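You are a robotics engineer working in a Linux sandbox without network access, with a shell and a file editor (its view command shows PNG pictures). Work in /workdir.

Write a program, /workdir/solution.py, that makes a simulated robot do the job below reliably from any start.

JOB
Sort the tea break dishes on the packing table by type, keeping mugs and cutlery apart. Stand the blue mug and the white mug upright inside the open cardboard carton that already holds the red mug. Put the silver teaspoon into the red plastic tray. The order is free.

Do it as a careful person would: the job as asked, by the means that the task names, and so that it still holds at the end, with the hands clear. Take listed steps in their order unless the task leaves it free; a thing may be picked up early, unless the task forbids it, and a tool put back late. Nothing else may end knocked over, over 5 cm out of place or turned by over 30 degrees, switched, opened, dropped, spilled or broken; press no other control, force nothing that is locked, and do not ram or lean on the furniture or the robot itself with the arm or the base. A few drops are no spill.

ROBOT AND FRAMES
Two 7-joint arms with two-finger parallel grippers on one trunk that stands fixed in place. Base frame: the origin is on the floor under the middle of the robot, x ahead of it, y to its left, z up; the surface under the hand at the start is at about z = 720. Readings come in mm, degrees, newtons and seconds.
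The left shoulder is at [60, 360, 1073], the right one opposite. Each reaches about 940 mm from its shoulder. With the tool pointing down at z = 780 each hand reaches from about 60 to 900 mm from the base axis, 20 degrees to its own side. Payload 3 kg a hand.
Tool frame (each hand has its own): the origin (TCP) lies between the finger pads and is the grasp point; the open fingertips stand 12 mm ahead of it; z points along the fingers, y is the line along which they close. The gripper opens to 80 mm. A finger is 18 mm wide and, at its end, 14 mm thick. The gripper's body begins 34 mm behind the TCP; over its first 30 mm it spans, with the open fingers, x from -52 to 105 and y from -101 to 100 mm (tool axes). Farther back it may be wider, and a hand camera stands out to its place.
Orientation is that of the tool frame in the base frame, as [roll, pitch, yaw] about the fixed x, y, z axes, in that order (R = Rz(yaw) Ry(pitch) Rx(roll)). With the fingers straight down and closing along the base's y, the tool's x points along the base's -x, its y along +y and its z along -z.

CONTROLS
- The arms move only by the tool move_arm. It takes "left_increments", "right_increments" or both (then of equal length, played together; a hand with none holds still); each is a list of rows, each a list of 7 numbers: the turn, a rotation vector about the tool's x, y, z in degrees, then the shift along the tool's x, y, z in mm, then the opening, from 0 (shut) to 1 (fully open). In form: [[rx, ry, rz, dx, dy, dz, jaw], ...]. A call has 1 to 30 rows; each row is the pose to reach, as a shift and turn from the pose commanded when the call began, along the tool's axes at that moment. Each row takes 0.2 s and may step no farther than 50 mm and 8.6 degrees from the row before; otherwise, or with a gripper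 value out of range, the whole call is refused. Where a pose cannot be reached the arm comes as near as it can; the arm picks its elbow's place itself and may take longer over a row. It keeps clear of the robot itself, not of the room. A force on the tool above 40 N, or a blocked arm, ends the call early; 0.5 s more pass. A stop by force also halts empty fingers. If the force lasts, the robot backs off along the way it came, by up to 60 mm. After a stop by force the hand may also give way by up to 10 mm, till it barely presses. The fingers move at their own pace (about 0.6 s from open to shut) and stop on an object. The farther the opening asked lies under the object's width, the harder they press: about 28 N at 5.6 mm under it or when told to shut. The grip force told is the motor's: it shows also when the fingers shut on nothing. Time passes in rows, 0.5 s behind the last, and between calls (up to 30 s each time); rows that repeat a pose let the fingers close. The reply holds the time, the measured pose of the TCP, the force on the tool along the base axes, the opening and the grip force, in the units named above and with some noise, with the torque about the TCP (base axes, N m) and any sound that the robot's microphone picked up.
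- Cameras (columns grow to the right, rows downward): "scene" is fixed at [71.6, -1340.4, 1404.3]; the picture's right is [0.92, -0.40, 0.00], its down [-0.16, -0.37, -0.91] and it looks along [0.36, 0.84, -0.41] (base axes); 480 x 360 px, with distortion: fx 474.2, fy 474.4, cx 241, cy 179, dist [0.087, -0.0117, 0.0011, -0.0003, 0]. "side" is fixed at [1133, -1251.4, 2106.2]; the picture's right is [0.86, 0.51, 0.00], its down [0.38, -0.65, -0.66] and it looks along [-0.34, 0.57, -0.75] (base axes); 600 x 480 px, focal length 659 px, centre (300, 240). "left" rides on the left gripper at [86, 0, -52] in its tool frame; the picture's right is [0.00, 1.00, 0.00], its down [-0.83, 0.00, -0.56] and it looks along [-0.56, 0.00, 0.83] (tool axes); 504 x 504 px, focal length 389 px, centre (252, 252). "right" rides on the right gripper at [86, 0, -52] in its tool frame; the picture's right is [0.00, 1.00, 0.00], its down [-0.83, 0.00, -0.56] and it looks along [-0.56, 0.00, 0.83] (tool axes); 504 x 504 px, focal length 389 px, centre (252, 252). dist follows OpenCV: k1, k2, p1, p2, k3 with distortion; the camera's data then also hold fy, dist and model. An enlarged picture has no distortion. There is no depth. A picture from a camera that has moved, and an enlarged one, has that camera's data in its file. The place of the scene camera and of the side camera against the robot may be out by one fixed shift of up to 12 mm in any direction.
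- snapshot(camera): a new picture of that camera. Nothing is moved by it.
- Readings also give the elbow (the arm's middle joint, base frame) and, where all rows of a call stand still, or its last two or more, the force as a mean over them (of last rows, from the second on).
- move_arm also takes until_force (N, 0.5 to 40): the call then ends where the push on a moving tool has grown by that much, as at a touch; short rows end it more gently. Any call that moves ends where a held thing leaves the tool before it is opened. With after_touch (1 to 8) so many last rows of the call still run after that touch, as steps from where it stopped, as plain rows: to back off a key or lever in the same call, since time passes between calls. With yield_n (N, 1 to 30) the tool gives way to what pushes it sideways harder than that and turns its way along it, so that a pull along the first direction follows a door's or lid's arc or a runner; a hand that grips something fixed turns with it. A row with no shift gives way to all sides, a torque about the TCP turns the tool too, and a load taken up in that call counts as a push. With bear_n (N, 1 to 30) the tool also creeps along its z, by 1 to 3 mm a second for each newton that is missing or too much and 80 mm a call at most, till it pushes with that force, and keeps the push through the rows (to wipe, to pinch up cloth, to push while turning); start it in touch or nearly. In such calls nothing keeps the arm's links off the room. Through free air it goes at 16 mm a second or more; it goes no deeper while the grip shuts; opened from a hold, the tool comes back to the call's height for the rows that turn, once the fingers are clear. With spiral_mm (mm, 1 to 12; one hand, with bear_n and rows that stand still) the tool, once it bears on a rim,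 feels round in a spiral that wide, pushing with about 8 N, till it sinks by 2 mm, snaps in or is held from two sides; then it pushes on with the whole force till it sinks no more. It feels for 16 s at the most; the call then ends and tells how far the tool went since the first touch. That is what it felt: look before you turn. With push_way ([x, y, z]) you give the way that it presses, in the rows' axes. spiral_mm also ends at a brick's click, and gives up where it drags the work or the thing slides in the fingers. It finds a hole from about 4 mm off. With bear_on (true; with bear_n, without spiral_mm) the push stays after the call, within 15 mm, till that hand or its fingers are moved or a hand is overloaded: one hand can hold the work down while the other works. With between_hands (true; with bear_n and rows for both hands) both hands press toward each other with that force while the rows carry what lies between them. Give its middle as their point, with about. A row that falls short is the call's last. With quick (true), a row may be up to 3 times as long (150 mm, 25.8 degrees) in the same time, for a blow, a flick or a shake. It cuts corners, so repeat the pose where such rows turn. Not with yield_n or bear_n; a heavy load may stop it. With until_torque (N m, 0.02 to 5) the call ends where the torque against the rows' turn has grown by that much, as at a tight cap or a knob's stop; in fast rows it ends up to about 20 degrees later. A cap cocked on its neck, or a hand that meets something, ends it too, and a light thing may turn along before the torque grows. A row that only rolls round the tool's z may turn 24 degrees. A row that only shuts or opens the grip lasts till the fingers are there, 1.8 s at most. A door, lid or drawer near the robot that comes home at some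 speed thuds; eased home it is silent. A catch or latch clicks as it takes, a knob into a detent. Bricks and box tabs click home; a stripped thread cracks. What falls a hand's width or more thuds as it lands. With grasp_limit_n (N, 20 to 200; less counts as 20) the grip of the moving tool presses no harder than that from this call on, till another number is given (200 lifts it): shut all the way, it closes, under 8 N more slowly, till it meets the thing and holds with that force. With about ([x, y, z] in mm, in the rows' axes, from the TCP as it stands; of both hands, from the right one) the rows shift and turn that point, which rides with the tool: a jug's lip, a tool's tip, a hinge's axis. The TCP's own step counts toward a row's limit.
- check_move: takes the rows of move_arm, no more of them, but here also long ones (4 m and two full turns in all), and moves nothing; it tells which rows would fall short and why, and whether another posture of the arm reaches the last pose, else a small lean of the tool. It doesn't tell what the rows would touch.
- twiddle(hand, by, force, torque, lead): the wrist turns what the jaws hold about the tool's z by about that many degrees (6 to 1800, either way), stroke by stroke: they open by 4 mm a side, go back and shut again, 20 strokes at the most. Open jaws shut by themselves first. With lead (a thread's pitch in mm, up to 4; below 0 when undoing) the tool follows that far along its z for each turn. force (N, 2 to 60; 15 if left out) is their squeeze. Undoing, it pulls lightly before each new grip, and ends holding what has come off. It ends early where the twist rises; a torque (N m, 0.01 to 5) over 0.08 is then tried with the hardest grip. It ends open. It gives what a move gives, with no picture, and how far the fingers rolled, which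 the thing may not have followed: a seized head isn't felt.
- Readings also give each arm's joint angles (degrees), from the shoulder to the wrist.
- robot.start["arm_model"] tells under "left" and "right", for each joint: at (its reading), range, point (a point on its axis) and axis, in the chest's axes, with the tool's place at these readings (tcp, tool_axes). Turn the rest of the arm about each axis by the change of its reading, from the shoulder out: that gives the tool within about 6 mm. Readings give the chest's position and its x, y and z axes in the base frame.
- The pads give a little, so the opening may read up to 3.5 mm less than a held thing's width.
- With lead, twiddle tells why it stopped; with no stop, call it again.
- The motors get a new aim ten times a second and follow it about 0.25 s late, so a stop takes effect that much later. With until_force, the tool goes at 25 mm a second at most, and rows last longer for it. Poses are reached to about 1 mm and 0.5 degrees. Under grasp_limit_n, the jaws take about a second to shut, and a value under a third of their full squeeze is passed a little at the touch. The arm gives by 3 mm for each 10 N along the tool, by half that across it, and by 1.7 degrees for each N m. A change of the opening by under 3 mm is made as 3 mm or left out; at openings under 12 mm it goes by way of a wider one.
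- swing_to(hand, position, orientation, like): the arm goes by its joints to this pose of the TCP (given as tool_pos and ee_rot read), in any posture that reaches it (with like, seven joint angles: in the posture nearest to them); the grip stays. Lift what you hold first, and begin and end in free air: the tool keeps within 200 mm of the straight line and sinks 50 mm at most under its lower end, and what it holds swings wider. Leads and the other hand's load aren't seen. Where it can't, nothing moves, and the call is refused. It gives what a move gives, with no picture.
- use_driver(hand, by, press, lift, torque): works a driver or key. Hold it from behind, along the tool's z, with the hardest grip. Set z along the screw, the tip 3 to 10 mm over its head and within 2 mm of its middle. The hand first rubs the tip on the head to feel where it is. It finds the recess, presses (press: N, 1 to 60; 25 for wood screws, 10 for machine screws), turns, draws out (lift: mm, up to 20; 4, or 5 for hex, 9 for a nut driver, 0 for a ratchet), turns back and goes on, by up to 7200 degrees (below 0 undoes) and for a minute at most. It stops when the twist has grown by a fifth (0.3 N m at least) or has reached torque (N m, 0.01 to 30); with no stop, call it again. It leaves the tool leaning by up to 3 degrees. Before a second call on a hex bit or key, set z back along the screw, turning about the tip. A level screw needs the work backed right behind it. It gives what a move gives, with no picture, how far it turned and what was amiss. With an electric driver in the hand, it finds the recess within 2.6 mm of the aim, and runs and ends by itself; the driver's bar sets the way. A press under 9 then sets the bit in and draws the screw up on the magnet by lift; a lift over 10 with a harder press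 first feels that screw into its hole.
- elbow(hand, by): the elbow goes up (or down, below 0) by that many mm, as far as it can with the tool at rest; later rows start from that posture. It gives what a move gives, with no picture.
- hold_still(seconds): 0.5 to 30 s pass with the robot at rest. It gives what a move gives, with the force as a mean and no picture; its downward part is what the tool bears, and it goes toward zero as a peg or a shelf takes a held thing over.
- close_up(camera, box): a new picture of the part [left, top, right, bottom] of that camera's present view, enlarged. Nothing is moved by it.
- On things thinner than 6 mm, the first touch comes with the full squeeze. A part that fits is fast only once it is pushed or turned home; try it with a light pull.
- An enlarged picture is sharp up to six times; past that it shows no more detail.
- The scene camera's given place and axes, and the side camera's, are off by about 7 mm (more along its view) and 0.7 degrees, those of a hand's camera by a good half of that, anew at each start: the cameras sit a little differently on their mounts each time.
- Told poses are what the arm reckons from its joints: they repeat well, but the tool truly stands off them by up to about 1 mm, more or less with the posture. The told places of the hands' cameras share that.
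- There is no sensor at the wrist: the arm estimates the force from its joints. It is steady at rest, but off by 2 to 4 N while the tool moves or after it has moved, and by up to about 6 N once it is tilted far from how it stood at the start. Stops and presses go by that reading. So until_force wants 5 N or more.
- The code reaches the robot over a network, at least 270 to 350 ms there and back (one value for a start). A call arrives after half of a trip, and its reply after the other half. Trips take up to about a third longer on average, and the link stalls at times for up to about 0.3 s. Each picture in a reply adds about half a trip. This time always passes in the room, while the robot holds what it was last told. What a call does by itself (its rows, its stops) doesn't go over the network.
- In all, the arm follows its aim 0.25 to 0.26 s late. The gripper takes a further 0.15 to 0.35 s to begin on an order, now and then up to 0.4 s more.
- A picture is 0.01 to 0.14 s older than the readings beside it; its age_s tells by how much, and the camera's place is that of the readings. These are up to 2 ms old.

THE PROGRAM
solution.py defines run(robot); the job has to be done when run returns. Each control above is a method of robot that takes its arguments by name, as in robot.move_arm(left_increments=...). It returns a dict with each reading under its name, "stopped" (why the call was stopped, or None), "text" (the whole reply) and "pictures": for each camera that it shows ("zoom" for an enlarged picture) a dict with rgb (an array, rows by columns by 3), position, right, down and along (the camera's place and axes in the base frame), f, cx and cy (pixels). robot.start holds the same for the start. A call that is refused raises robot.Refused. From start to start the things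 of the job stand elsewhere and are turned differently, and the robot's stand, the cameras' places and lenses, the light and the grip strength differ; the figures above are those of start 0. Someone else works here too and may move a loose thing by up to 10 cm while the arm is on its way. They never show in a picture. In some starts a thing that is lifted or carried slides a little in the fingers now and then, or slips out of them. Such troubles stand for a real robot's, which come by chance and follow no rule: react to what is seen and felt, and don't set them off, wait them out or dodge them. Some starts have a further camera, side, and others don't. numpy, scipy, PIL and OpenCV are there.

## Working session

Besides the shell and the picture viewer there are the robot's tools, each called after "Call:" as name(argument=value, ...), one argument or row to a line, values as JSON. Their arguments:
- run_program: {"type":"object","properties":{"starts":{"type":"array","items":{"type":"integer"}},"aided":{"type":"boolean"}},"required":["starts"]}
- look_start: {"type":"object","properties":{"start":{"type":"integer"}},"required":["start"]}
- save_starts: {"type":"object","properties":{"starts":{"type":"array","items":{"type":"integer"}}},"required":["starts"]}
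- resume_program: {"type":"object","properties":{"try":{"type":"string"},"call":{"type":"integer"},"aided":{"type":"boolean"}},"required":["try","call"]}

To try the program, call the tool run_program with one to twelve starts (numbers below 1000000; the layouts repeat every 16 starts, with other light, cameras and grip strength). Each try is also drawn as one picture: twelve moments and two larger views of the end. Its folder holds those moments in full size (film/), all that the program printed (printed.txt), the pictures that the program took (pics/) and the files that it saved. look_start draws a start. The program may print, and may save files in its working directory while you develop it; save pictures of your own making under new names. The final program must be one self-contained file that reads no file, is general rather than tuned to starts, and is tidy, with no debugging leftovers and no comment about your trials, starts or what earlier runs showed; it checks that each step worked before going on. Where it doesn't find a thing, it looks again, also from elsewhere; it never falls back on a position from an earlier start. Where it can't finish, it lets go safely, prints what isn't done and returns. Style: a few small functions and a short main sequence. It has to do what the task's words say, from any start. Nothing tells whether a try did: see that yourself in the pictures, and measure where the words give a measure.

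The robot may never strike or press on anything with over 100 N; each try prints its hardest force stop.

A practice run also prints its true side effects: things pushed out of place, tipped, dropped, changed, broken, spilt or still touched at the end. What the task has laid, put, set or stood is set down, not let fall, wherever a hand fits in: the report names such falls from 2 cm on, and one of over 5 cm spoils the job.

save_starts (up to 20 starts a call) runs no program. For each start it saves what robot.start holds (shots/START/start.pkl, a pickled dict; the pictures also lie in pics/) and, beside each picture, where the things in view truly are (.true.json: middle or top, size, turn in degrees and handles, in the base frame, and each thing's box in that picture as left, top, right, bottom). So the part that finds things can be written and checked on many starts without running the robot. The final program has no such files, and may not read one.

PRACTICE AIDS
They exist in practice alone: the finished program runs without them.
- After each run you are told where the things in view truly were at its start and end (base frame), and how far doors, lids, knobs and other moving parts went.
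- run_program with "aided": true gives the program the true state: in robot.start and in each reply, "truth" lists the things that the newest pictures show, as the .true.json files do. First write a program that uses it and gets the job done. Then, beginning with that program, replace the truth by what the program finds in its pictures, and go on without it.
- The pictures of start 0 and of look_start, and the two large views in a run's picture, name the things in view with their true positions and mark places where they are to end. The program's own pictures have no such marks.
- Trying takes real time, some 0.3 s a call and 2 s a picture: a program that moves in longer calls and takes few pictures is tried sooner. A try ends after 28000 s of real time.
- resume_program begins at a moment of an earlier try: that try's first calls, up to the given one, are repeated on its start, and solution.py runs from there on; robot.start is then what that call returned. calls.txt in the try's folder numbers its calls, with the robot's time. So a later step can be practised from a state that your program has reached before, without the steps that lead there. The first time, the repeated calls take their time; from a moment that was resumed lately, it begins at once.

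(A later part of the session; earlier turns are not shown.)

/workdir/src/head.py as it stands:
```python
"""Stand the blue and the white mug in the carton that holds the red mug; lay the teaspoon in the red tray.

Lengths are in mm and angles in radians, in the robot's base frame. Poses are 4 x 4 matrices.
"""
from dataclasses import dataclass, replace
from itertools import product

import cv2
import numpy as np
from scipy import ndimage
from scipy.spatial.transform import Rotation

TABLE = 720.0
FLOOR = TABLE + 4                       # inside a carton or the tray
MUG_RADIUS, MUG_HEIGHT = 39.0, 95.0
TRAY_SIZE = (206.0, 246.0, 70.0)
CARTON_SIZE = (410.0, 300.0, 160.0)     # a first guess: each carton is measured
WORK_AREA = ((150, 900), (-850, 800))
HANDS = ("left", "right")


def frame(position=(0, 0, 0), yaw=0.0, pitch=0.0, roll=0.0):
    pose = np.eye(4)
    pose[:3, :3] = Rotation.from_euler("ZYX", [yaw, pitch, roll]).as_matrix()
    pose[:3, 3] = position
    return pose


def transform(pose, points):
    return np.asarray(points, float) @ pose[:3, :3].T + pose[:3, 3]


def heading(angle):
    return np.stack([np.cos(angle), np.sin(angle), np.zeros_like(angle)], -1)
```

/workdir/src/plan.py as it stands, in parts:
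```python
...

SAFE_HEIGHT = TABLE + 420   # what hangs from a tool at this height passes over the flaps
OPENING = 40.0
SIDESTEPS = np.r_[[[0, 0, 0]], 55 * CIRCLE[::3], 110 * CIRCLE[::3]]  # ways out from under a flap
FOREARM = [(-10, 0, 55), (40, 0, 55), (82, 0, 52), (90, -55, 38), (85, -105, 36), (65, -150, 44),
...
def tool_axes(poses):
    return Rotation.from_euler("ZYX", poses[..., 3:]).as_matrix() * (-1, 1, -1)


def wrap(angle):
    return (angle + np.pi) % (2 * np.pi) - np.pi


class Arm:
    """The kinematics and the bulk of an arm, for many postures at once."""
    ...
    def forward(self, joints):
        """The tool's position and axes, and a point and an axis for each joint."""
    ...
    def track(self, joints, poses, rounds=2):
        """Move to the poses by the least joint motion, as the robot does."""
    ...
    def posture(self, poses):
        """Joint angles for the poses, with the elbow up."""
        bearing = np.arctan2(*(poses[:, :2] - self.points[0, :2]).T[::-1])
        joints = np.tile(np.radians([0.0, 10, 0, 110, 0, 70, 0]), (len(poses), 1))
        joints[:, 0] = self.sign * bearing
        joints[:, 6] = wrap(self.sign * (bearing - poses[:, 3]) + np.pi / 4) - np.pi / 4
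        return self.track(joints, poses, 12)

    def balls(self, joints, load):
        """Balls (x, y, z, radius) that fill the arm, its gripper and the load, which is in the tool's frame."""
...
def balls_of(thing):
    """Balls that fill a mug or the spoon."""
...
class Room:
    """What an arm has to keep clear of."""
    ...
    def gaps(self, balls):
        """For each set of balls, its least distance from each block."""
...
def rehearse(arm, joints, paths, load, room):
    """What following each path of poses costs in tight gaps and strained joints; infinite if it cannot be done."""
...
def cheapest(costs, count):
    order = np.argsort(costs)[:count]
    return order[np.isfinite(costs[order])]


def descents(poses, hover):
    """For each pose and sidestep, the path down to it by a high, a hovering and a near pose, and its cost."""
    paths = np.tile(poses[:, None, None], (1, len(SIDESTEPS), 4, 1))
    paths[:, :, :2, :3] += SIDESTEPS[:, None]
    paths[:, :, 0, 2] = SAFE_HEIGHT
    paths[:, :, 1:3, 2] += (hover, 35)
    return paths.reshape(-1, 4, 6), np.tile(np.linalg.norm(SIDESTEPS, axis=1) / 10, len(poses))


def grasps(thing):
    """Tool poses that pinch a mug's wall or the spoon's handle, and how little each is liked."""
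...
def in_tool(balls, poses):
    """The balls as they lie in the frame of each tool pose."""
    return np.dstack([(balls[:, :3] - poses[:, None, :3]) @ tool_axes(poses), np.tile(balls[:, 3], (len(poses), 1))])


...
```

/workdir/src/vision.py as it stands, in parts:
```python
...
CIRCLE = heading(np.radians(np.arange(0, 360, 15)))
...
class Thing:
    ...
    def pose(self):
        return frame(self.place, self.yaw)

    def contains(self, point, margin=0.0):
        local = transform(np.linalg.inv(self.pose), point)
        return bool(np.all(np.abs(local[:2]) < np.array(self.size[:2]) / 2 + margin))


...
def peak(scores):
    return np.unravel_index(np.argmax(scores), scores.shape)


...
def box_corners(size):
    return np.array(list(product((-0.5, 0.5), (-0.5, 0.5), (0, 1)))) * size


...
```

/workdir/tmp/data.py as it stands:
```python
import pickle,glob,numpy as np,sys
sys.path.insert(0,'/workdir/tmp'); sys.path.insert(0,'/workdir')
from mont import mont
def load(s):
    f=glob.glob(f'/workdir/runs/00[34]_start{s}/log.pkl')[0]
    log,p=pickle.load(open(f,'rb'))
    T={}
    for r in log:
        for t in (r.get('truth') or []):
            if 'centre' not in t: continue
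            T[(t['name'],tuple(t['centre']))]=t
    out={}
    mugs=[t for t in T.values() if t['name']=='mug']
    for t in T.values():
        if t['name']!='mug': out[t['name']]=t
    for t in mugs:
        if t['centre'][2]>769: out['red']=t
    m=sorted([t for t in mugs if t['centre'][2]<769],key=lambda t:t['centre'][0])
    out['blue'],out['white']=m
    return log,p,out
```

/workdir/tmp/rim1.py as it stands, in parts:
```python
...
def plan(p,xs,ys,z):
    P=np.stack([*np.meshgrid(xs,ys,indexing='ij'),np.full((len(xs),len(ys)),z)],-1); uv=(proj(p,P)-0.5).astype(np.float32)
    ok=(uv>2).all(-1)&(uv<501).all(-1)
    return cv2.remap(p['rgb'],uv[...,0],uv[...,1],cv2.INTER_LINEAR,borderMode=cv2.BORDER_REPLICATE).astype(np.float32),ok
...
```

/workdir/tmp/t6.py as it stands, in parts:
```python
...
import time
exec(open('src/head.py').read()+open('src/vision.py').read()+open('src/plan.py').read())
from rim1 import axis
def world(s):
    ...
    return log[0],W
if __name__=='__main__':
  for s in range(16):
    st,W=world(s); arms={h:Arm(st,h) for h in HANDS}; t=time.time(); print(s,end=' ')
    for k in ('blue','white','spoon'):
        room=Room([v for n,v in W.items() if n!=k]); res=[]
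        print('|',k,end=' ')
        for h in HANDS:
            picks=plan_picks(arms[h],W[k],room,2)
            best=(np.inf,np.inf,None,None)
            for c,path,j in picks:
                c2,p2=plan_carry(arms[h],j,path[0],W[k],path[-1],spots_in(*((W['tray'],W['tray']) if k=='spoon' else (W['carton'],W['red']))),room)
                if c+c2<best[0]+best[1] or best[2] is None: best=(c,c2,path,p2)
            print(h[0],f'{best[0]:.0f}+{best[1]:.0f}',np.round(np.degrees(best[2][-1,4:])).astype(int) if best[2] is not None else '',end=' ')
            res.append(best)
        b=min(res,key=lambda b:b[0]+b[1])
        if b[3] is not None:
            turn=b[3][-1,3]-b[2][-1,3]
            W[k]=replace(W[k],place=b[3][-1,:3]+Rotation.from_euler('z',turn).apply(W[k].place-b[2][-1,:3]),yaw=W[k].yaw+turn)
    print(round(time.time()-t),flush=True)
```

View /workdir/tmp/a.png

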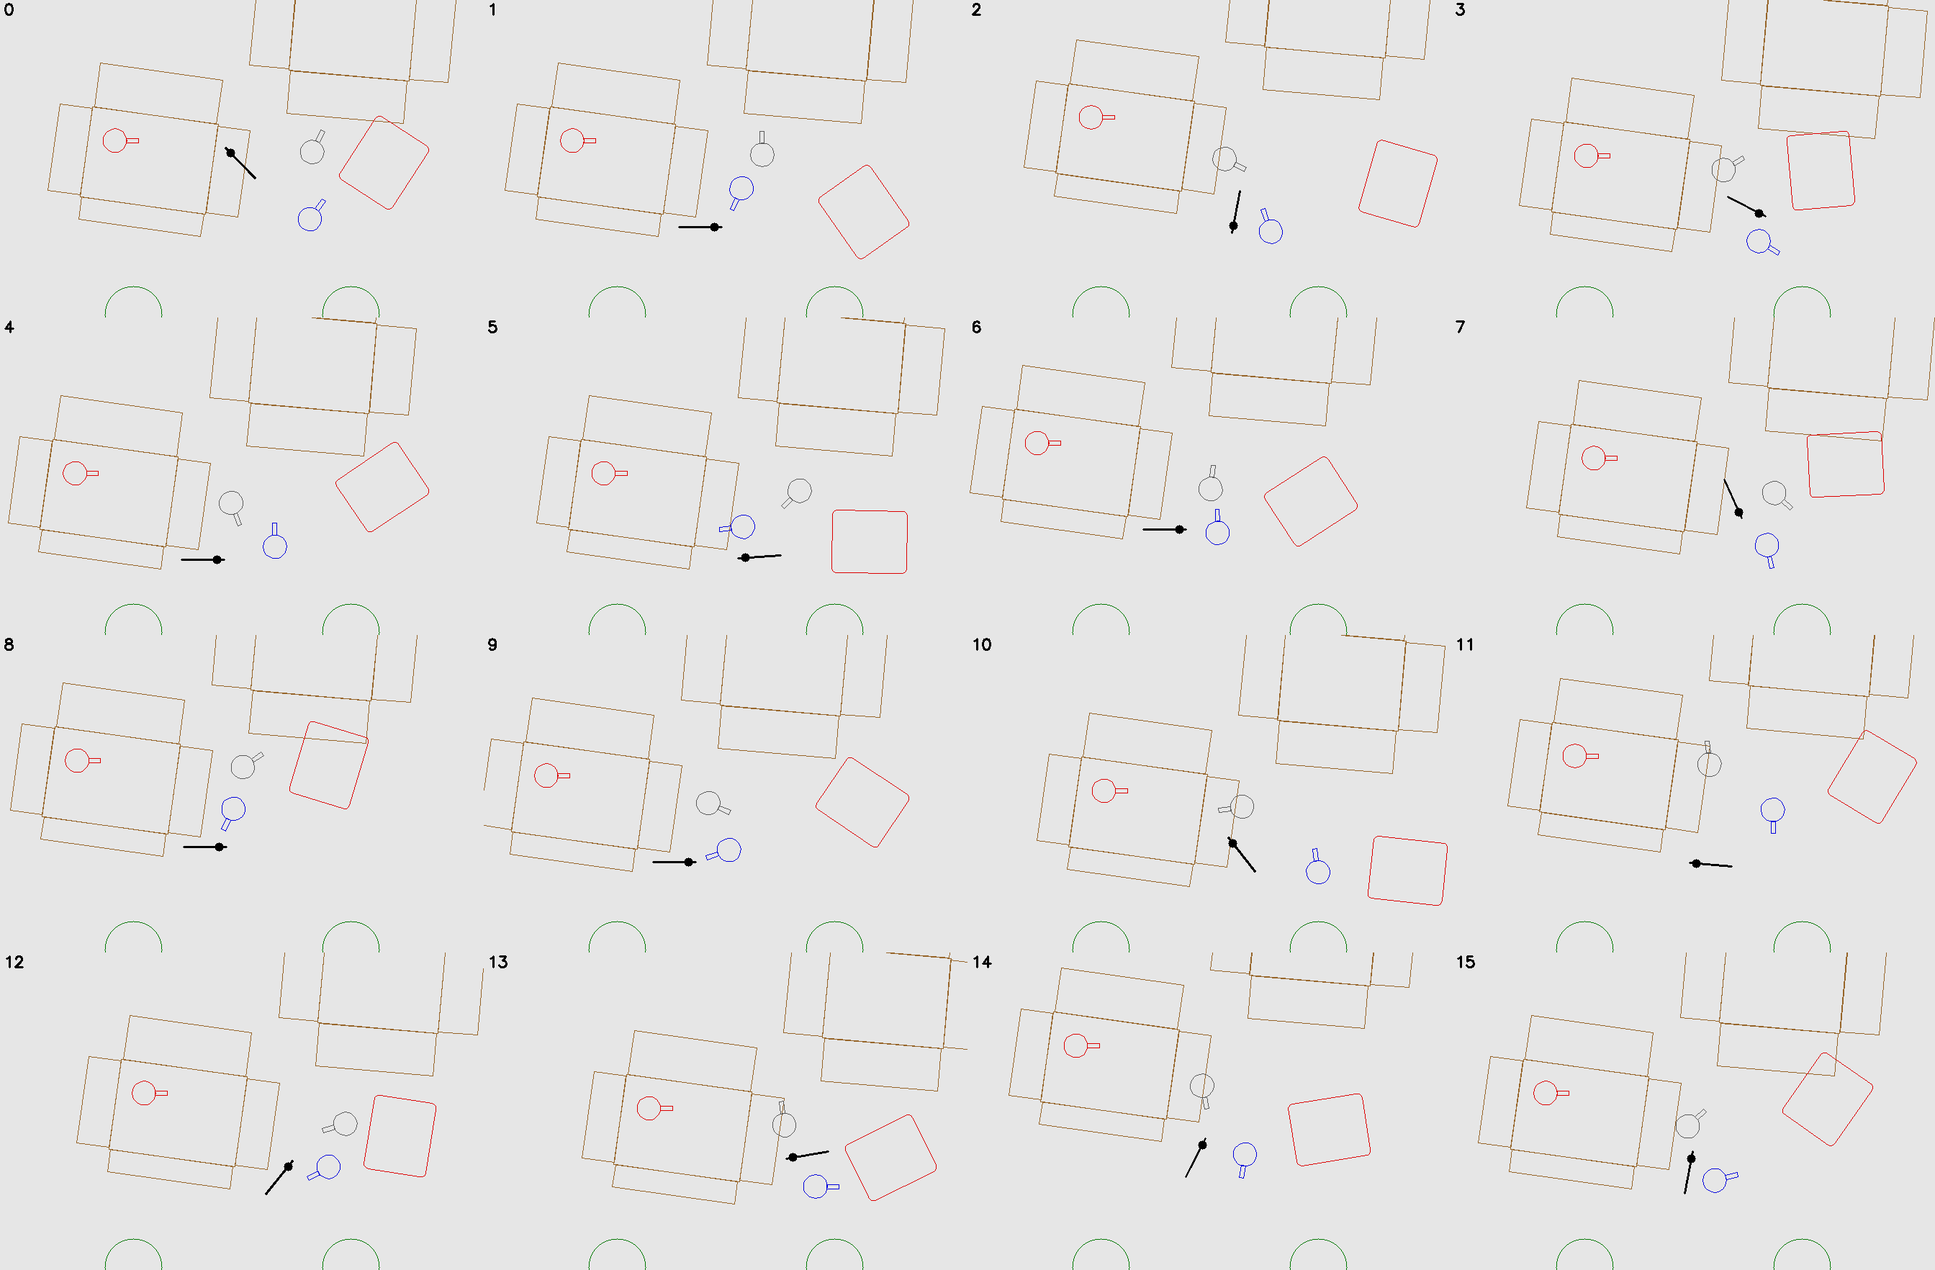

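```bash
cd /workdir; cat > tmp/t7.py <<'E'
from t6 import *
def diag(arm,j,pose,load,room):
    b=arm.balls(j,load)[0]
    g=np.array([room.gaps(x[None,None])[0] for x in b])
    i,k=peak(-g)
    m=np.degrees(np.minimum(j-arm.limits[0],arm.limits[1]-j))[0]
    return f'gap {g.min():.0f} ball {i} block {k} slack {m.min():.0f} j{m.argmin()+1} err {np.linalg.norm(arm.forward(j)[0]-pose[:3]):.0f}'
for s,k in ((0,'spoon'),(7,'spoon'),(13,'white'),(14,'white'),(11,'white'),(1,'spoon')):
    st,W=world(s); arms={h:Arm(st,h) for h in HANDS}
    names=[n for n in W if n!=k and n!='blue' and not(k=='spoon' and n=='white')]
    room=Room([W[n] for n in names]); print(s,k,W[k].place,names)
    for h in HANDS:
        arm=arms[h]; poses,costs=grasps(W[k]); balls=balls_of(W[k])-(0,0,0,6)
        J=arm.posture(poses); L=in_tool(balls,poses)
        c=costs+rehearse(arm,J,poses[:,None],L,room)
        print(' ',h,np.isfinite(c).sum())
        for i in cheapest(c,4): print('    ',round(c[i]),np.round(poses[i,:3]-W[k].place),np.round(np.degrees(wrap(poses[i,3:]))),np.round(np.degrees(J[i])),diag(arm,J[i:i+1],poses[i],L[i:i+1],room))
print(np.degrees(arm.limits))
E
python tmp/t7.py
```

```text
0 spoon [562.   6. 720.] ['carton', 'other', 'tray', 'red']
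  left 1
     101 [-21. -21.  18.] [-135.   30.  -15.] [ 50.  50.  -6.  95. -29.  56. -64.] gap 9 ball 0 block 9 slack 49 j2 err 0
  right 10
     45 [-21. -21.  16.] [-135.   20.    0.] [  29.   42.    7.  125.    7.   -6. -198.] gap 16 ball 3 block 9 slack 11 j7 err 0
     54 [-21. -21.  16.] [ 45. -20.   0.] [ 29.  42.   7. 125.   7.  -6. -18.] gap 16 ball 3 block 9 slack 27 j6 err 0
     56 [-11. -11.  18.] [-135.   30.    7.] [  45.   46.  -10.  125.   -5.  -21. -178.] gap 33 ball 35 block 9 slack 12 j6 err 0
     59 [-11. -11.  16.] [-135.   20.    0.] [  30.   43.    6.  122.    6.   -4. -198.] gap 9 ball 3 block 9 slack 11 j7 err 0
7 spoon [ 501. -130.  720.] ['carton', 'other', 'tray', 'red']
  left 2
     84 [14.  6. 18.] [-156.   30.  -15.] [ 60.  55.  -8.  86. -31.  54. -75.] gap 13 ball 0 block 9 slack 44 j2 err 0
     106 [27. 12. 18.] [-156.   30.  -15.] [ 59.  56.  -9.  85. -31.  54. -76.] gap 8 ball 0 block 9 slack 43 j2 err 0
  right 4
     24 [14.  6. 16.] [-156.   20.    0.] [  32.   36.   -4.  140.   -4.  -17. -172.] gap 24 ball 35 block 9 slack 16 j6 err 0
     35 [27. 12. 16.] [-156.   20.    0.] [  31.   37.   -4.  138.   -3.  -15. -172.] gap 17 ball 35 block 9 slack 18 j6 err 0
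     45 [14.  6. 16.] [ 24. -20.   0.] [ 32.  36.  -4. 140.  -4. -17.   8.] gap 24 ball 35 block 9 slack 16 j6 err 0
     56 [27. 12. 16.] [ 24. -20.   0.] [ 31.  37.  -4. 138.  -3. -15.   8.] gap 17 ball 35 block 9 slack 18 j6 err 0
13 white [ 530.14162312 -193.31551752  720.        ] ['carton', 'other', 'tray', 'red', 'spoon']
  left 0
  right 0
14 white [660.58480441  24.95032213 720.        ] ['carton', 'other', 'tray', 'red', 'spoon']
  left 0
  right 5
     27 [ 17. -33.  84.] [-153.   30.    0.] [  32.   44.   -3.  108.   -3.   -2. -174.] gap 32 ball 34 block 9 slack 31 j6 err 0
     27 [ 17. -33.  84.] [ 27. -30.   0.] [ 32.  44.  -3. 108.  -3.  -2.   6.] gap 32 ball 34 block 9 slack 31 j6 err 0
     46 [  8. -36.  84.] [-168.   30.    0.] [  43.   44.  -16.  109.  -18.    0. -140.] gap 12 ball 34 block 9 slack 33 j6 err 0
     47 [  8. -36.  84.] [ 12. -30.   0.] [ 43.  44. -16. 109. -18.   0.  40.] gap 12 ball 34 block 9 slack 33 j6 err 0
11 white [672.10408399 -52.9860408  720.        ] ['carton', 'other', 'tray', 'red', 'spoon']
  left 1
     46 [-37.  -4.  84.] [-84.  30.   0.] [ 43.  67.  -3.  51. -17.  85. -38.] gap 12 ball 0 block 9 slack 26 j4 err 0
  right 12
     28 [ 13. -35.  84.] [-159.   30.    0.] [  26.   41.   -3.  115.   -3.   -6. -174.] gap 31 ball 3 block 9 slack 27 j6 err 0
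     28 [ 13. -35.  84.] [ 21. -30.   0.] [ 26.  41.  -3. 115.  -3.  -6.   6.] gap 31 ball 3 block 9 slack 27 j6 err 0
     38 [  4. -37.  84.] [-174.   30.    0.] [  40.   41.  -19.  115.  -19.   -3. -138.] gap 16 ball 34 block 9 slack 30 j6 err 0
     38 [  4. -37.  84.] [  6. -30.   0.] [ 40.  41. -19. 115. -19.  -3.  42.] gap 16 ball 34 block 9 slack 30 j6 err 0
1 spoon [350.  85. 720.] ['carton', 'other', 'tray', 'red']
  left 12
     61 [ 0. 15. 18.] [-90.  30.   7.] [ 53.  28.  -4. 140. -40.  38.  -6.] gap 13 ball 0 block 9 slack 34 j4 err 0
     70 [ 0. 15. 15.] [-90. -10.   7.] [ 27.  30.  16. 158.  16. -20. -65.] gap 12 ball 34 block 9 slack 13 j6 err 0
     70 [ 0. 15. 18.] [-90.  30.  15.] [ 55.  27.  -5. 141. -52.  37.   5.] gap 23 ball 0 block 9 slack 33 j4 err 0
     77 [ 0. 15. 13.] [-90.   0.   7.] [ 58.  28. -17. 155. -22.  -8. -25.] gap 11 ball 35 block 9 slack 19 j4 err 0
  right 35
     34 [ 0. 15. 15.] [ 90. -10.  -7.] [ 60.  37.  -2. 132.  -2.  -1. -29.] gap 25 ball 35 block 9 slack 32 j6 err 0
     35 [ 0. 15. 16.] [ 90. -20.   0.] [ 35.  40.  24. 132.  27.  -6. -65.] gap 42 ball 35 block 9 slack 27 j6 err 0
     42 [ 0. 30. 16.] [ 90. -20.   0.] [ 38.  40.  22. 130.  25.  -5. -62.] gap 28 ball 35 block 9 slack 28 j6 err 0
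     47 [ 0. 30. 15.] [ 90. -10.  -7.] [ 61.  38.  -2. 129.  -3.   1. -28.] gap 17 ball 35 block 9 slack 34 j6 err 0
[[-164.  -99. -164.   25. -164.  -33. -209.]
 [ 164.   99.  164.  174.  164.  179.  119.]]
```

```bash
cd /workdir; cat > tmp/t8.py <<'E'
from t6 import *
def diag(arm,j,pose,load,room):
    b=arm.balls(j,load)[0]
    g=np.array([room.gaps(x[None,None])[0] for x in b])
    i,k=peak(-g)
    m=np.degrees(np.minimum(j-arm.limits[0],arm.limits[1]-j))[0]
    return f'gap {g.min():.0f} ball {i} block {k} slack {m.min():.0f} j{m.argmin()+1} err {np.linalg.norm(arm.forward(j)[0]-pose[:3]):.0f}'
def posture(self,poses,sw):
    bearing = np.arctan2(*(poses[:, :2] - self.points[0, :2]).T[::-1])
    joints = np.tile(np.radians([0.0, 30, 0, 110, 0, 50, 0]), (len(poses), 1))
    joints[:, 0] = self.sign * bearing-sw*0.8; joints[:,2]=sw
    joints[:, 6] = wrap(self.sign * (bearing - poses[:, 3]) + np.pi / 4) - np.pi / 4
    return self.track(joints, poses, 12)
for s,k in ((13,'white'),(14,'white'),(3,'white'),(2,'white')):
    st,W=world(s); arms={h:Arm(st,h) for h in HANDS}
    names=[n for n in W if n!=k and n!='blue' and not(k=='spoon' and n=='white')]
    room=Room([W[n] for n in names]); print(s,k,W[k].place,names)
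    thing=W[k]; poses=[]
    for angle, turn, pitch,roll in product(np.radians(np.arange(45, 316, 15)), (-np.pi / 2, np.pi / 2), np.radians([0,15,-15,30,-30,40,-40]),np.radians([0])):
            point = (MUG_RADIUS - 2) * heading(angle) + (0, 0, MUG_HEIGHT - 15 + 8 * abs(pitch))
            poses.append([*transform(thing.pose, point), thing.yaw + angle + turn, pitch, roll])
    poses=np.array(poses)
    for h in ('right',):
      for sw in (0,0.6,-0.6,1.0):
        arm=arms[h]; balls=balls_of(W[k])-(0,0,0,6)
        J=posture(arm,poses,sw); L=in_tool(balls,poses)
        g=room.gaps(arm.balls(J,L)).min(1)
        print(' ',h,sw)
        for i in np.argsort(-g)[:6:2]: print('    ',np.round(poses[i,:3]-W[k].place),np.round(np.degrees(wrap(poses[i,3:]))),np.round(np.degrees(J[i])),np.round(arm.forward(J[i:i+1])[2][0,3]),diag(arm,J[i:i+1],poses[i],L[i:i+1],room))
E
python tmp/t8.py
```

```text
13 white [ 530.14162312 -193.31551752  720.        ] ['carton', 'other', 'tray', 'red', 'spoon']
  right 0
     [-34. -14.  86.] [-68.  40.   0.] [-12.  24.  21. 135.  46.  44.  36.] [ 262. -373. 1330.] gap 22 ball 2 block 9 slack 39 j4 err 0
     [-37.  -5.  86.] [-83.  40.   0.] [-18.  23.  30. 139.  60.  34.  37.] [ 254. -381. 1335.] gap 22 ball 2 block 9 slack 35 j4 err 0
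     [-37.   5.  86.] [ 82. -40.   0.] [ -30.   27.   46.  142.   75.   20. -144.] [ 257. -407. 1329.] gap 18 ball 2 block 9 slack 32 j4 err 0
  right 0.6
     [-34. -14.  86.] [-68.  40.   0.] [-39.  33.  46. 137.  26.  36.  49.] [ 266. -452. 1309.] gap 34 ball 2 block 9 slack 37 j4 err 0
     [-30. -22.  86.] [-53.  40.   0.] [-33.  33.  40. 130.  18.  47.  44.] [ 277. -439. 1304.] gap 30 ball 2 block 9 slack 44 j4 err 0
     [-37.  -5.  86.] [ 97. -40.   0.] [ -47.   36.   56.  143.   32.   21. -125.] [ 261. -477. 1302.] gap 30 ball 2 block 9 slack 31 j4 err 0
  right -0.6
     [-37.  -5.  86.] [-83.  40.   0.] [ 16.  21.  -4. 138.  71.  44.  32.] [ 243. -314. 1340.] gap 20 ball 2 block 9 slack 36 j4 err 0
     [-37.   5.  86.] [ 82. -40.   0.] [  11.   19.    4.  141.   87.   35. -148.] [ 237. -319. 1345.] gap 18 ball 2 block 9 slack 33 j4 err 0
     [-34. -14.  86.] [-68.  40.   0.] [ 18.  23.  -9. 133.  58.  53.  29.] [ 254. -311. 1331.] gap 17 ball 2 block 9 slack 41 j4 err 0
  right 1.0
     [-34. -14.  86.] [112. -40.   0.] [ -51.   40.   55.  138.    9.   33. -119.] [ 265. -503. 1283.] gap 46 ball 42 block 9 slack 36 j4 err 0
     [-30. -22.  86.] [-53.  40.   0.] [-45.  40.  50. 131.   5.  45.  54.] [ 277. -486. 1282.] gap 42 ball 2 block 9 slack 43 j4 err 0
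     [-30. -22.  86.] [127. -40.   0.] [ -45.   40.   50.  130.    5.   45. -126.] [ 277. -486. 1282.] gap 39 ball 42 block 9 slack 44 j4 err 0
14 white [660.58480441  24.95032213 720.        ] ['carton', 'other', 'tray', 'red', 'spoon']
  right 0
     [ 17. -33.  86.] [ 27. -40.   0.] [ 34.  47.  -5. 111.  -2. -17.   7.] [ 301. -204. 1230.] gap 52 ball 33 block 9 slack 16 j6 err 0
     [ 25. -27.  86.] [-138.   40.    0.] [  11.   50.   21.  108.    8.  -14. -211.] [ 339. -275. 1219.] gap 36 ball 2 block 9 slack -2 j7 err 0
     [ 17. -33.  84.] [-153.   30.    0.] [  32.   44.   -3.  108.   -2.   -2. -175.] [ 299. -214. 1241.] gap 32 ball 34 block 9 slack 31 j6 err 0
  right 0.6
     [ 25. -27.  86.] [ 42. -40.   0.] [ 13.  49.  15. 108. -12. -14. -10.] [ 339. -274. 1219.] gap 65 ball 33 block 9 slack 19 j6 err 0
     [ 17. -33.  86.] [-153.   40.    0.] [  38.   47.  -12.  110.  -17.  -17. -156.] [ 297. -198. 1228.] gap 46 ball 36 block 9 slack 16 j6 err 0
     [ 31. -20.  86.] [ 57. -40.   0.] [ -3.  55.  34. 105.  -5.  -5. -41.] [ 360. -328. 1198.] gap 41 ball 2 block 9 slack 28 j6 err 0
  right -0.6
     [ 17. -33.  86.] [ 27. -40.   0.] [ 31.  47.   3. 110.  16. -17. -13.] [ 305. -211. 1229.] gap 52 ball 33 block 9 slack 16 j6 err 0
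     [  8. -36.  86.] [-168.   40.    0.] [  55.   49.  -24.  112.    9.  -14. -156.] [ 252. -142. 1223.] gap 27 ball 34 block 9 slack 19 j6 err 0
     [-25.  27.  86.] [ 42. -40.   0.] [ 22.  48.  19. 110.  19. -17. -33.] [ 317. -230. 1227.] gap 26 ball 34 block 9 slack 16 j6 err 0
  right 1.0
     [ 25. -27.  86.] [ 42. -40.   0.] [ 14.  49.  13. 107. -21. -14.  -1.] [ 339. -273. 1219.] gap 65 ball 33 block 9 slack 19 j6 err 0
     [ 17. -33.  86.] [ 27. -40.   0.] [ 39.  48. -14. 109. -23. -18.  30.] [ 297. -196. 1227.] gap 52 ball 33 block 9 slack 15 j6 err 0
     [ 17. -33.  86.] [-153.   40.    0.] [  39.   48.  -14.  109.  -23.  -18. -150.] [ 296. -196. 1227.] gap 46 ball 36 block 9 slack 15 j6 err 0
3 white [538.93153398 -99.88708617 720.        ] ['carton', 'other', 'tray', 'red', 'spoon']
  right 0
     [-35. -11.  86.] [107. -40.   0.] [  -8.   28.   29.  132.   53.   34. -136.] [ 277. -349. 1317.] gap 31 ball 2 block 9 slack 42 j4 err 0
     [-31. -20.  86.] [122. -40.   0.] [  -1.   29.   20.  126.   42.   46. -140.] [ 283. -337. 1311.] gap 30 ball 2 block 9 slack 48 j4 err 0
     [-37.  -1.  86.] [-88.  40.   0.] [-18.  31.  43. 135.  65.  19.  45.] [ 282. -372. 1312.] gap 26 ball 2 block 9 slack 39 j4 err 0
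  right 0.6
     [-31. -20.  86.] [-58.  40.   0.] [-26.  37.  44. 128.  21.  39.  54.] [ 300. -412. 1288.] gap 46 ball 2 block 9 slack 46 j4 err 0
     [-31. -20.  86.] [122. -40.   0.] [ -26.   37.   44.  128.   21.   39. -126.] [ 300. -412. 1288.] gap 45 ball 42 block 9 slack 46 j4 err 0
     [-37.  -1.  86.] [ 92. -40.   0.] [ -37.   44.   58.  140.   27.    7. -109.] [ 303. -455. 1269.] gap 39 ball 2 block 9 slack 34 j4 err 0
  right -0.6
     [-35. -11.  86.] [-73.  40.   0.] [ 23.  25.  -2. 130.  67.  45.  36.] [ 254. -282. 1323.] gap 26 ball 2 block 9 slack 44 j4 err 0
     [-37.  -1.  86.] [-88.  40.   0.] [ 18.  24.   7. 133.  81.  34.  38.] [ 250. -289. 1329.] gap 24 ball 2 block 9 slack 41 j4 err 0
     [36. -8. 86.] [-103.   40.    0.] [  5.  30.  19. 124.  82.  24.  46.] [ 284. -314. 1306.] gap 23 ball 2 block 9 slack 50 j4 err 0
  right 1.0
     [-31. -20.  86.] [-58.  40.   0.] [-36.  44.  52. 128.   6.  37.  64.] [ 307. -456. 1264.] gap 52 ball 61 block 25 slack 46 j4 err 0
     [-35. -11.  86.] [107. -40.   0.] [ -40.   46.   56.  135.    8.   22. -106.] [ 303. -473. 1261.] gap 51 ball 42 block 9 slack 39 j4 err 0
     [-31. -20.  86.] [122. -40.   0.] [ -36.   44.   52.  128.    6.   37. -116.] [ 307. -456. 1264.] gap 45 ball 42 block 9 slack 46 j4 err 0
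2 white [575.6258195  -49.07087604 720.        ] ['carton', 'other', 'tray', 'red', 'spoon']
  right 0
     [ 11. -35.  86.] [-162.   40.    0.] [  52.   40.  -23.  134.   -3.  -30. -156.] [ 247. -177. 1268.] gap 62 ball 34 block 9 slack 3 j6 err 0
     [ 20. -31.  86.] [ 33. -40.   0.] [ 14.  39.  13. 133.   2. -30. -13.] [ 307. -279. 1270.] gap 57 ball 36 block 25 slack 3 j6 err 0
     [ 11. -35.  84.] [ 18. -30.   0.] [ 44.  34. -16. 132.  -8. -15.  22.] [ 252. -209. 1290.] gap 45 ball 34 block 9 slack 18 j6 err 0
  right 0.6
     [ 11. -35.  86.] [-162.   40.    0.] [  55.   41.  -27.  134.   -8.  -30. -151.] [ 242. -169. 1266.] gap 62 ball 34 block 9 slack 3 j6 err 0
     [ 20. -31.  86.] [-147.   40.    0.] [  21.   38.    4.  133.   -7.  -30. -182.] [ 300. -262. 1272.] gap 59 ball 36 block 9 slack 3 j6 err 0
     [ 20. -31.  84.] [-147.   30.    0.] [  22.   34.    2.  130.  -15.  -15. -174.] [ 287. -264. 1288.] gap 58 ball 36 block 9 slack 18 j6 err 0
  right -0.6
     [ 11. -35.  86.] [-162.   40.    0.] [  45.   38.  -14.  134.    6.  -30. -168.] [ 257. -193. 1272.] gap 62 ball 34 block 9 slack 3 j6 err 0
     [ 20. -31.  86.] [ 33. -40.   0.] [  9.  39.  19. 132.   8. -30. -21.] [ 313. -291. 1268.] gap 57 ball 36 block 25 slack 3 j6 err 0
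     [ 11. -35.  84.] [ 18. -30.   0.] [ 40.  34.  -8. 132.  12. -15.   3.] [ 255. -214. 1290.] gap 45 ball 34 block 9 slack 18 j6 err 0
  right 1.0
     [ 27. -25.  86.] [ 48. -40.   0.] [ -5.  43.  28. 130. -12. -23. -25.] [ 330. -346. 1256.] gap 75 ball 66 block 25 slack 10 j6 err 0
     [ 11. -35.  86.] [-162.   40.    0.] [  54.   40.  -26.  134.   -6.  -30. -153.] [ 244. -172. 1267.] gap 62 ball 34 block 9 slack 3 j6 err 0
     [ 20. -31.  86.] [-147.   40.    0.] [  22.   38.    2.  132.   -9.  -30. -180.] [ 298. -258. 1272.] gap 59 ball 36 block 9 slack 3 j6 err 0
```

```bash
cd /workdir; python - <<'E'
s=open('src/plan.py').read()
a=s.index('def descents(')
s=s[:a]+'''def descents(poses, ups, hover):
    """For each pose the paths that come down to it by a high, a hovering and a near pose, and what they cost."""
    paths = np.tile(poses[:, None, None, None], (1, 2, len(SIDESTEPS), 4, 1))
    paths[..., :3] += np.reshape(ups, (-1, 1, 1, 1, 3)) * np.array([[hover], [hover], [NEAR], [0]])
    paths[..., :2, :3] += SIDESTEPS[:, None]
    paths[..., 0, 2] = SAFE_HEIGHT
    paths[:, 1, :, 0, 4:] = 0
    costs = np.linalg.norm(SIDESTEPS, axis=1) / 5 + 15 * np.abs(paths[..., 0, 4] - paths[..., 1, 4])
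    return paths.reshape(-1, 4, 6), costs.reshape(len(poses), -1)


def grasps(thing):
    """Tool poses that pinch a mug's wall or the spoon's handle, and how little each is liked."""
    poses, costs = [], []
    if thing.name == "spoon":
        for along, turn, pitch, roll in product((10, 25), (0, np.pi), np.radians(range(-40, 41, 10)), (0, -0.12, 0.12)):
            poses.append([*transform(thing.pose, (along, 0, 13 + 5 * abs(pitch))), thing.yaw + turn, pitch, roll])
            costs.append(40 * abs(pitch) + 200 * abs(roll) + along / 3)
    else:
        for angle, turn, pitch in product(np.radians(range(60, 301, 15)), (-np.pi / 2, np.pi / 2), np.radians(range(-40, 41, 10))):
            point = (MUG_RADIUS - 2) * heading(angle) + (0, 0, MUG_HEIGHT - 18 + 12 * abs(pitch))
            poses.append([*transform(thing.pose, point), thing.yaw + angle + turn, pitch, 0])
            costs.append(40 * abs(pitch) + 3 * abs(np.sin(angle)))
    return np.array(poses), np.array(costs)


def in_tool(balls, poses):
    """The balls as they lie in the frame of each tool pose."""
    return np.dstack([(balls[:, :3] - poses[:, None, :3]) @ tool_axes(poses), np.tile(balls[:, 3], (len(poses), 1))])


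def plan_picks(arm, thing, room, count):
    """The cheapest ways to pick the thing up: cost, path, and the posture at the top of the path."""
    poses, dislike = grasps(thing)
    balls = balls_of(thing) - (0, 0, 0, 6)
    keep = cheapest(dislike + rehearse(arm, arm.posture(poses), poses[:, None], in_tool(balls, poses), room), 20)
    if not len(keep):
        return []
    paths, costs = descents(poses[keep], -tool_axes(poses[keep])[:, :, 2], 130)
    joints = arm.posture(paths[:, 0])
    costs += dislike[keep, None] + rehearse(arm, joints, paths, in_tool(balls, paths[:, -1]), room).reshape(costs.shape)
    best = [i * costs.shape[1] + costs[i].argmin() for i in cheapest(costs.min(1), count)]
    return [(costs.flat[i], paths[i], joints[i]) for i in best]


def plan_carry(arm, joints, start, thing, grasp, spots, room):
    """The cheapest path from the pose start to set the thing, held by that grasp, on one of the spots."""
    turns = wrap((spots[:, 3:4] + np.radians(range(0, 360, 15))).ravel() - grasp[3])
    spots, poses = np.repeat(spots, 24, 0), np.tile(grasp, (len(turns), 1))
    poses[:, :3] = spots[:, :3] + Rotation.from_euler("z", turns[:, None]).apply(grasp[:3] - thing.place)
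    poses[:, 3] += turns
    load, dislike = in_tool(balls_of(thing), grasp[None]), spots[:, 4] + np.abs(turns)
    keep = cheapest(dislike + rehearse(arm, arm.posture(poses), poses[:, None], load, room), 16)
    if not len(keep):
        return np.inf, None
    paths, costs = descents(poses[keep], (0, 0, 1), 200)
    paths = np.concatenate([np.tile(start, (len(paths), 1, 1)), paths], 1)
    costs += dislike[keep, None] + rehearse(arm, np.tile(joints, (len(paths), 1)), paths, load, room).reshape(costs.shape)
    return costs.min(), paths[costs.argmin()]


def spots_in(box, company):
    """Places on the floor of a carton or the tray: x, y, z, the yaw of its sides, and a cost that grows away from company."""
    x, y = (np.linspace(-1, 1, 2 * int(r / step) + 1) * r for r, step in
            [(s / 2 - 70, 30) if box.name == "carton" else (24, 24) for s in box.size[:2]])
    places = transform(box.pose, list(product(x, y, [FLOOR - TABLE])))
    return np.c_[places, np.full(len(places), box.yaw), 0.05 * np.linalg.norm(places - company.place, axis=1)]


def spots_between(thing, boxes, room):
    """Open places on the table between the thing and the boxes, to lay it down on and take it anew."""
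    corners = np.concatenate([transform(box.pose, box_corners(box.size)[::2]) for box in boxes])
    places = np.concatenate([thing.place + share * (corners - thing.place) for share in (0.2, 0.35, 0.5, 0.65)])
    places = places[[not any(box.contains(place) for box in boxes) for place in places]]
    columns = np.c_[places, np.zeros(len(places))][:, None] + np.outer(range(50, 350, 50), (0, 0, 1, 0))
    return np.c_[places, np.zeros(len(places)), 200 * np.exp(-room.gaps(columns).min(1) / 50)]
'''
s=s.replace('''OPENING = 40.0
''','''NEAR = 35.0                 # the last, slow stretch of a path
OPENING = 40.0
''')
s=s.replace('''        joints = np.tile(np.radians([0.0, 10, 0, 110, 0, 70, 0]), (len(poses), 1))
        joints[:, 0] = self.sign * bearing
''','''        joints = np.tile(np.radians([0.0, 20, SW, 110, 0, 60, 0]), (len(poses), 1))
        joints[:, 0] = self.sign * bearing - 0.9 * joints[:, 2]
''')
s=s.replace("SAFE_HEIGHT = TABLE","SW=0\nSAFE_HEIGHT = TABLE")
s=s.replace("55 * CIRCLE[::3], 110 * CIRCLE[::3]]","40 * CIRCLE[::4], 85 * CIRCLE[2::4]]")
open('src/plan.py','w').write(s)
t=open('tmp/t6.py').read()
t=t[:t.index("if __name__")]+'''
if __name__=='__main__':
  SW=float(sys.argv[1])
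  for s in (map(int,sys.argv[2:]) if sys.argv[2:] else range(16)):
    st,W=world(s); arms={h:Arm(st,h) for h in HANDS}; t=time.time(); print(s,end=' ')
    for k in ('blue','white','spoon'):
      for attempt in range(2):
        room=Room([v for n,v in W.items() if n!=k]); res=[]
        print('|',k,end=' ')
        P={h:plan_picks(arms[h],W[k],room,2) for h in HANDS}
        for relay in (0,1):
          spots=spots_between(W[k],[W['tray'],W['carton']],room) if relay else spots_in(*((W['tray'],W['tray']) if k=='spoon' else (W['carton'],W['red'])))
          for h in HANDS:
            for c,path,j in P[h]:
                c2,p2=plan_carry(arms[h],j,path[0],W[k],path[-1],spots,room)
                res.append((c+c2+80*relay,c,c2,path,p2,h,relay))
          b=min(res,key=lambda b:b[0]) if res else None
          if b is None or b[0]<120: break
        if b is None or b[4] is None: print('FAIL',b and b[1],end=' '); break
        print(b[5][0],f'{b[1]:.0f}+{b[2]:.0f}',np.round(np.degrees(b[3][-1,4:])).astype(int),'RELAY' if b[6] else '',end=' ')
        turn=b[4][-1,3]-b[3][-1,3]
        W[k]=replace(W[k],place=b[4][-1,:3]+Rotation.from_euler('z',turn).apply(W[k].place-b[3][-1,:3]),yaw=W[k].yaw+turn)
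        if not b[6]: break
    print(round(time.time()-t),flush=True)
'''
open('tmp/t6.py','w').write(t)
E
export OMP_NUM_THREADS=1 OPENBLAS_NUM_THREADS=1; (python tmp/t6.py 0 > tmp/o0.txt 2>&1 & python tmp/t6.py 35 > tmp/o1.txt 2>&1; wait); cat tmp/o0.txt; echo; cat tmp/o1.txt
```

```text
0 | blue l 0+11 [0 0]  | white l 9+19 [0 0]  | spoon l 103+32 [40 -7] RELAY | spoon r 5+36 [0 0]  15
1 | blue l 3+10 [0 0]  | white l 0+23 [0 0]  | spoon r 56+53 [-20   0]  9
2 | blue l 0+10 [0 0]  | white l 42+41 [40  0]  | spoon r 16+24 [10  0]  10
3 | blue l 3+10 [0 0]  | white l 49+37 [40  0]  | spoon r 10+36 [0 0]  11
4 | blue l 0+11 [0 0]  | white l 17+17 [20  0]  | spoon r 58+53 [-20   0]  10
5 | blue l 27+11 [30  0]  | white l 7+28 [0 0]  | spoon r 26+75 [0 0]  12
6 | blue l 2+10 [0 0]  | white l 1+18 [0 0]  | spoon r 60+38 [-10  -7]  9
7 | blue l 3+9 [0 0]  | white r 1+16 [0 0]  | spoon r 69+47 [20  0]  11
8 | blue l 9+9 [0 0]  | white l 5+28 [0 0]  | spoon r 53+64 [-20   0]  9
9 | blue l 0+8 [0 0]  | white l 6+16 [0 0]  | spoon r 60+37 [-10  -7]  10
10 | blue l 12+13 [0 0]  | white r 35+37 [40  0]  | spoon r 51+37 [-10   0]  11
11 | blue l 5+12 [0 0]  | white r 33+6 [-40   0] RELAY | white l 11+43 [-10   0]  | spoon r 19+39 [0 0]  15
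12 | blue l 3+10 [0 0]  | white r 3+49 [0 0]  | spoon r 51+26 [10  0]  11
13 | blue l 14+14 [0 0]  | white r 37+41 [-40   0]  | spoon r 34+38 [0 0]  8
14 | blue l 0+12 [0 0]  | white l 72+58 [40  0]  | spoon r 12+35 [0 0]  10
15 | blue l 3+12 [0 0]  | white l 26+35 [30  0]  | spoon r 21+59 [20  0]  9

0 | blue l 0+11 [0 0]  | white l 10+28 [0 0]  | spoon r 87+45 [-20   0]  11
1 | blue l 4+9 [0 0]  | white l 0+31 [0 0]  | spoon r 56+59 [-20   0]  9
2 | blue l 0+10 [0 0]  | white r 25+43 [-20   0]  | spoon r 16+25 [10  0]  12
3 | blue l 4+11 [0 0]  | white l 50+49 [40  0]  | spoon r 9+36 [0 0]  10
4 | blue l 0+11 [0 0]  | white l 18+24 [20  0]  | spoon r 58+50 [-20   0]  10
5 | blue r 27+11 [-10   0]  | white l 10+72 [-10   0]  | spoon r 33+73 [0 0]  10
6 | blue l 2+10 [0 0]  | white l 2+18 [0 0]  | spoon r 60+39 [-10  -7]  9
7 | blue l 3+9 [0 0]  | white r 1+40 [0 0]  | spoon r 71+43 [-10   7]  11
8 | blue l 16+10 [10  0]  | white l 14+18 [10  0]  | spoon r 53+65 [-20   0]  9
9 | blue l 1+8 [0 0]  | white l 16+16 [10  0]  | spoon r 60+35 [-10  -7]  10
10 | blue l 5+13 [0 0]  | white r 37+32 [-10   0]  | spoon r 52+39 [-10   0]  11
11 | blue l 6+13 [0 0]  | white r 30+6 [-40   0] RELAY | white l 12+50 [-10   0]  | spoon r 19+39 [0 0]  13
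12 | blue l 3+10 [0 0]  | white r 3+46 [0 0]  | spoon r 48+23 [20  0]  10
13 | blue l 14+11 [0 0]  | white r 32+32 [-40   0]  | spoon r 28+27 [10  0]  9
14 | blue l 0+12 [0 0]  | white l 72+54 [40  0]  | spoon r 13+34 [10  0]  10
15 | blue l 3+10 [0 0]  | white l 29+45 [30  0]  | spoon r 21+59 [20  0]  9
```

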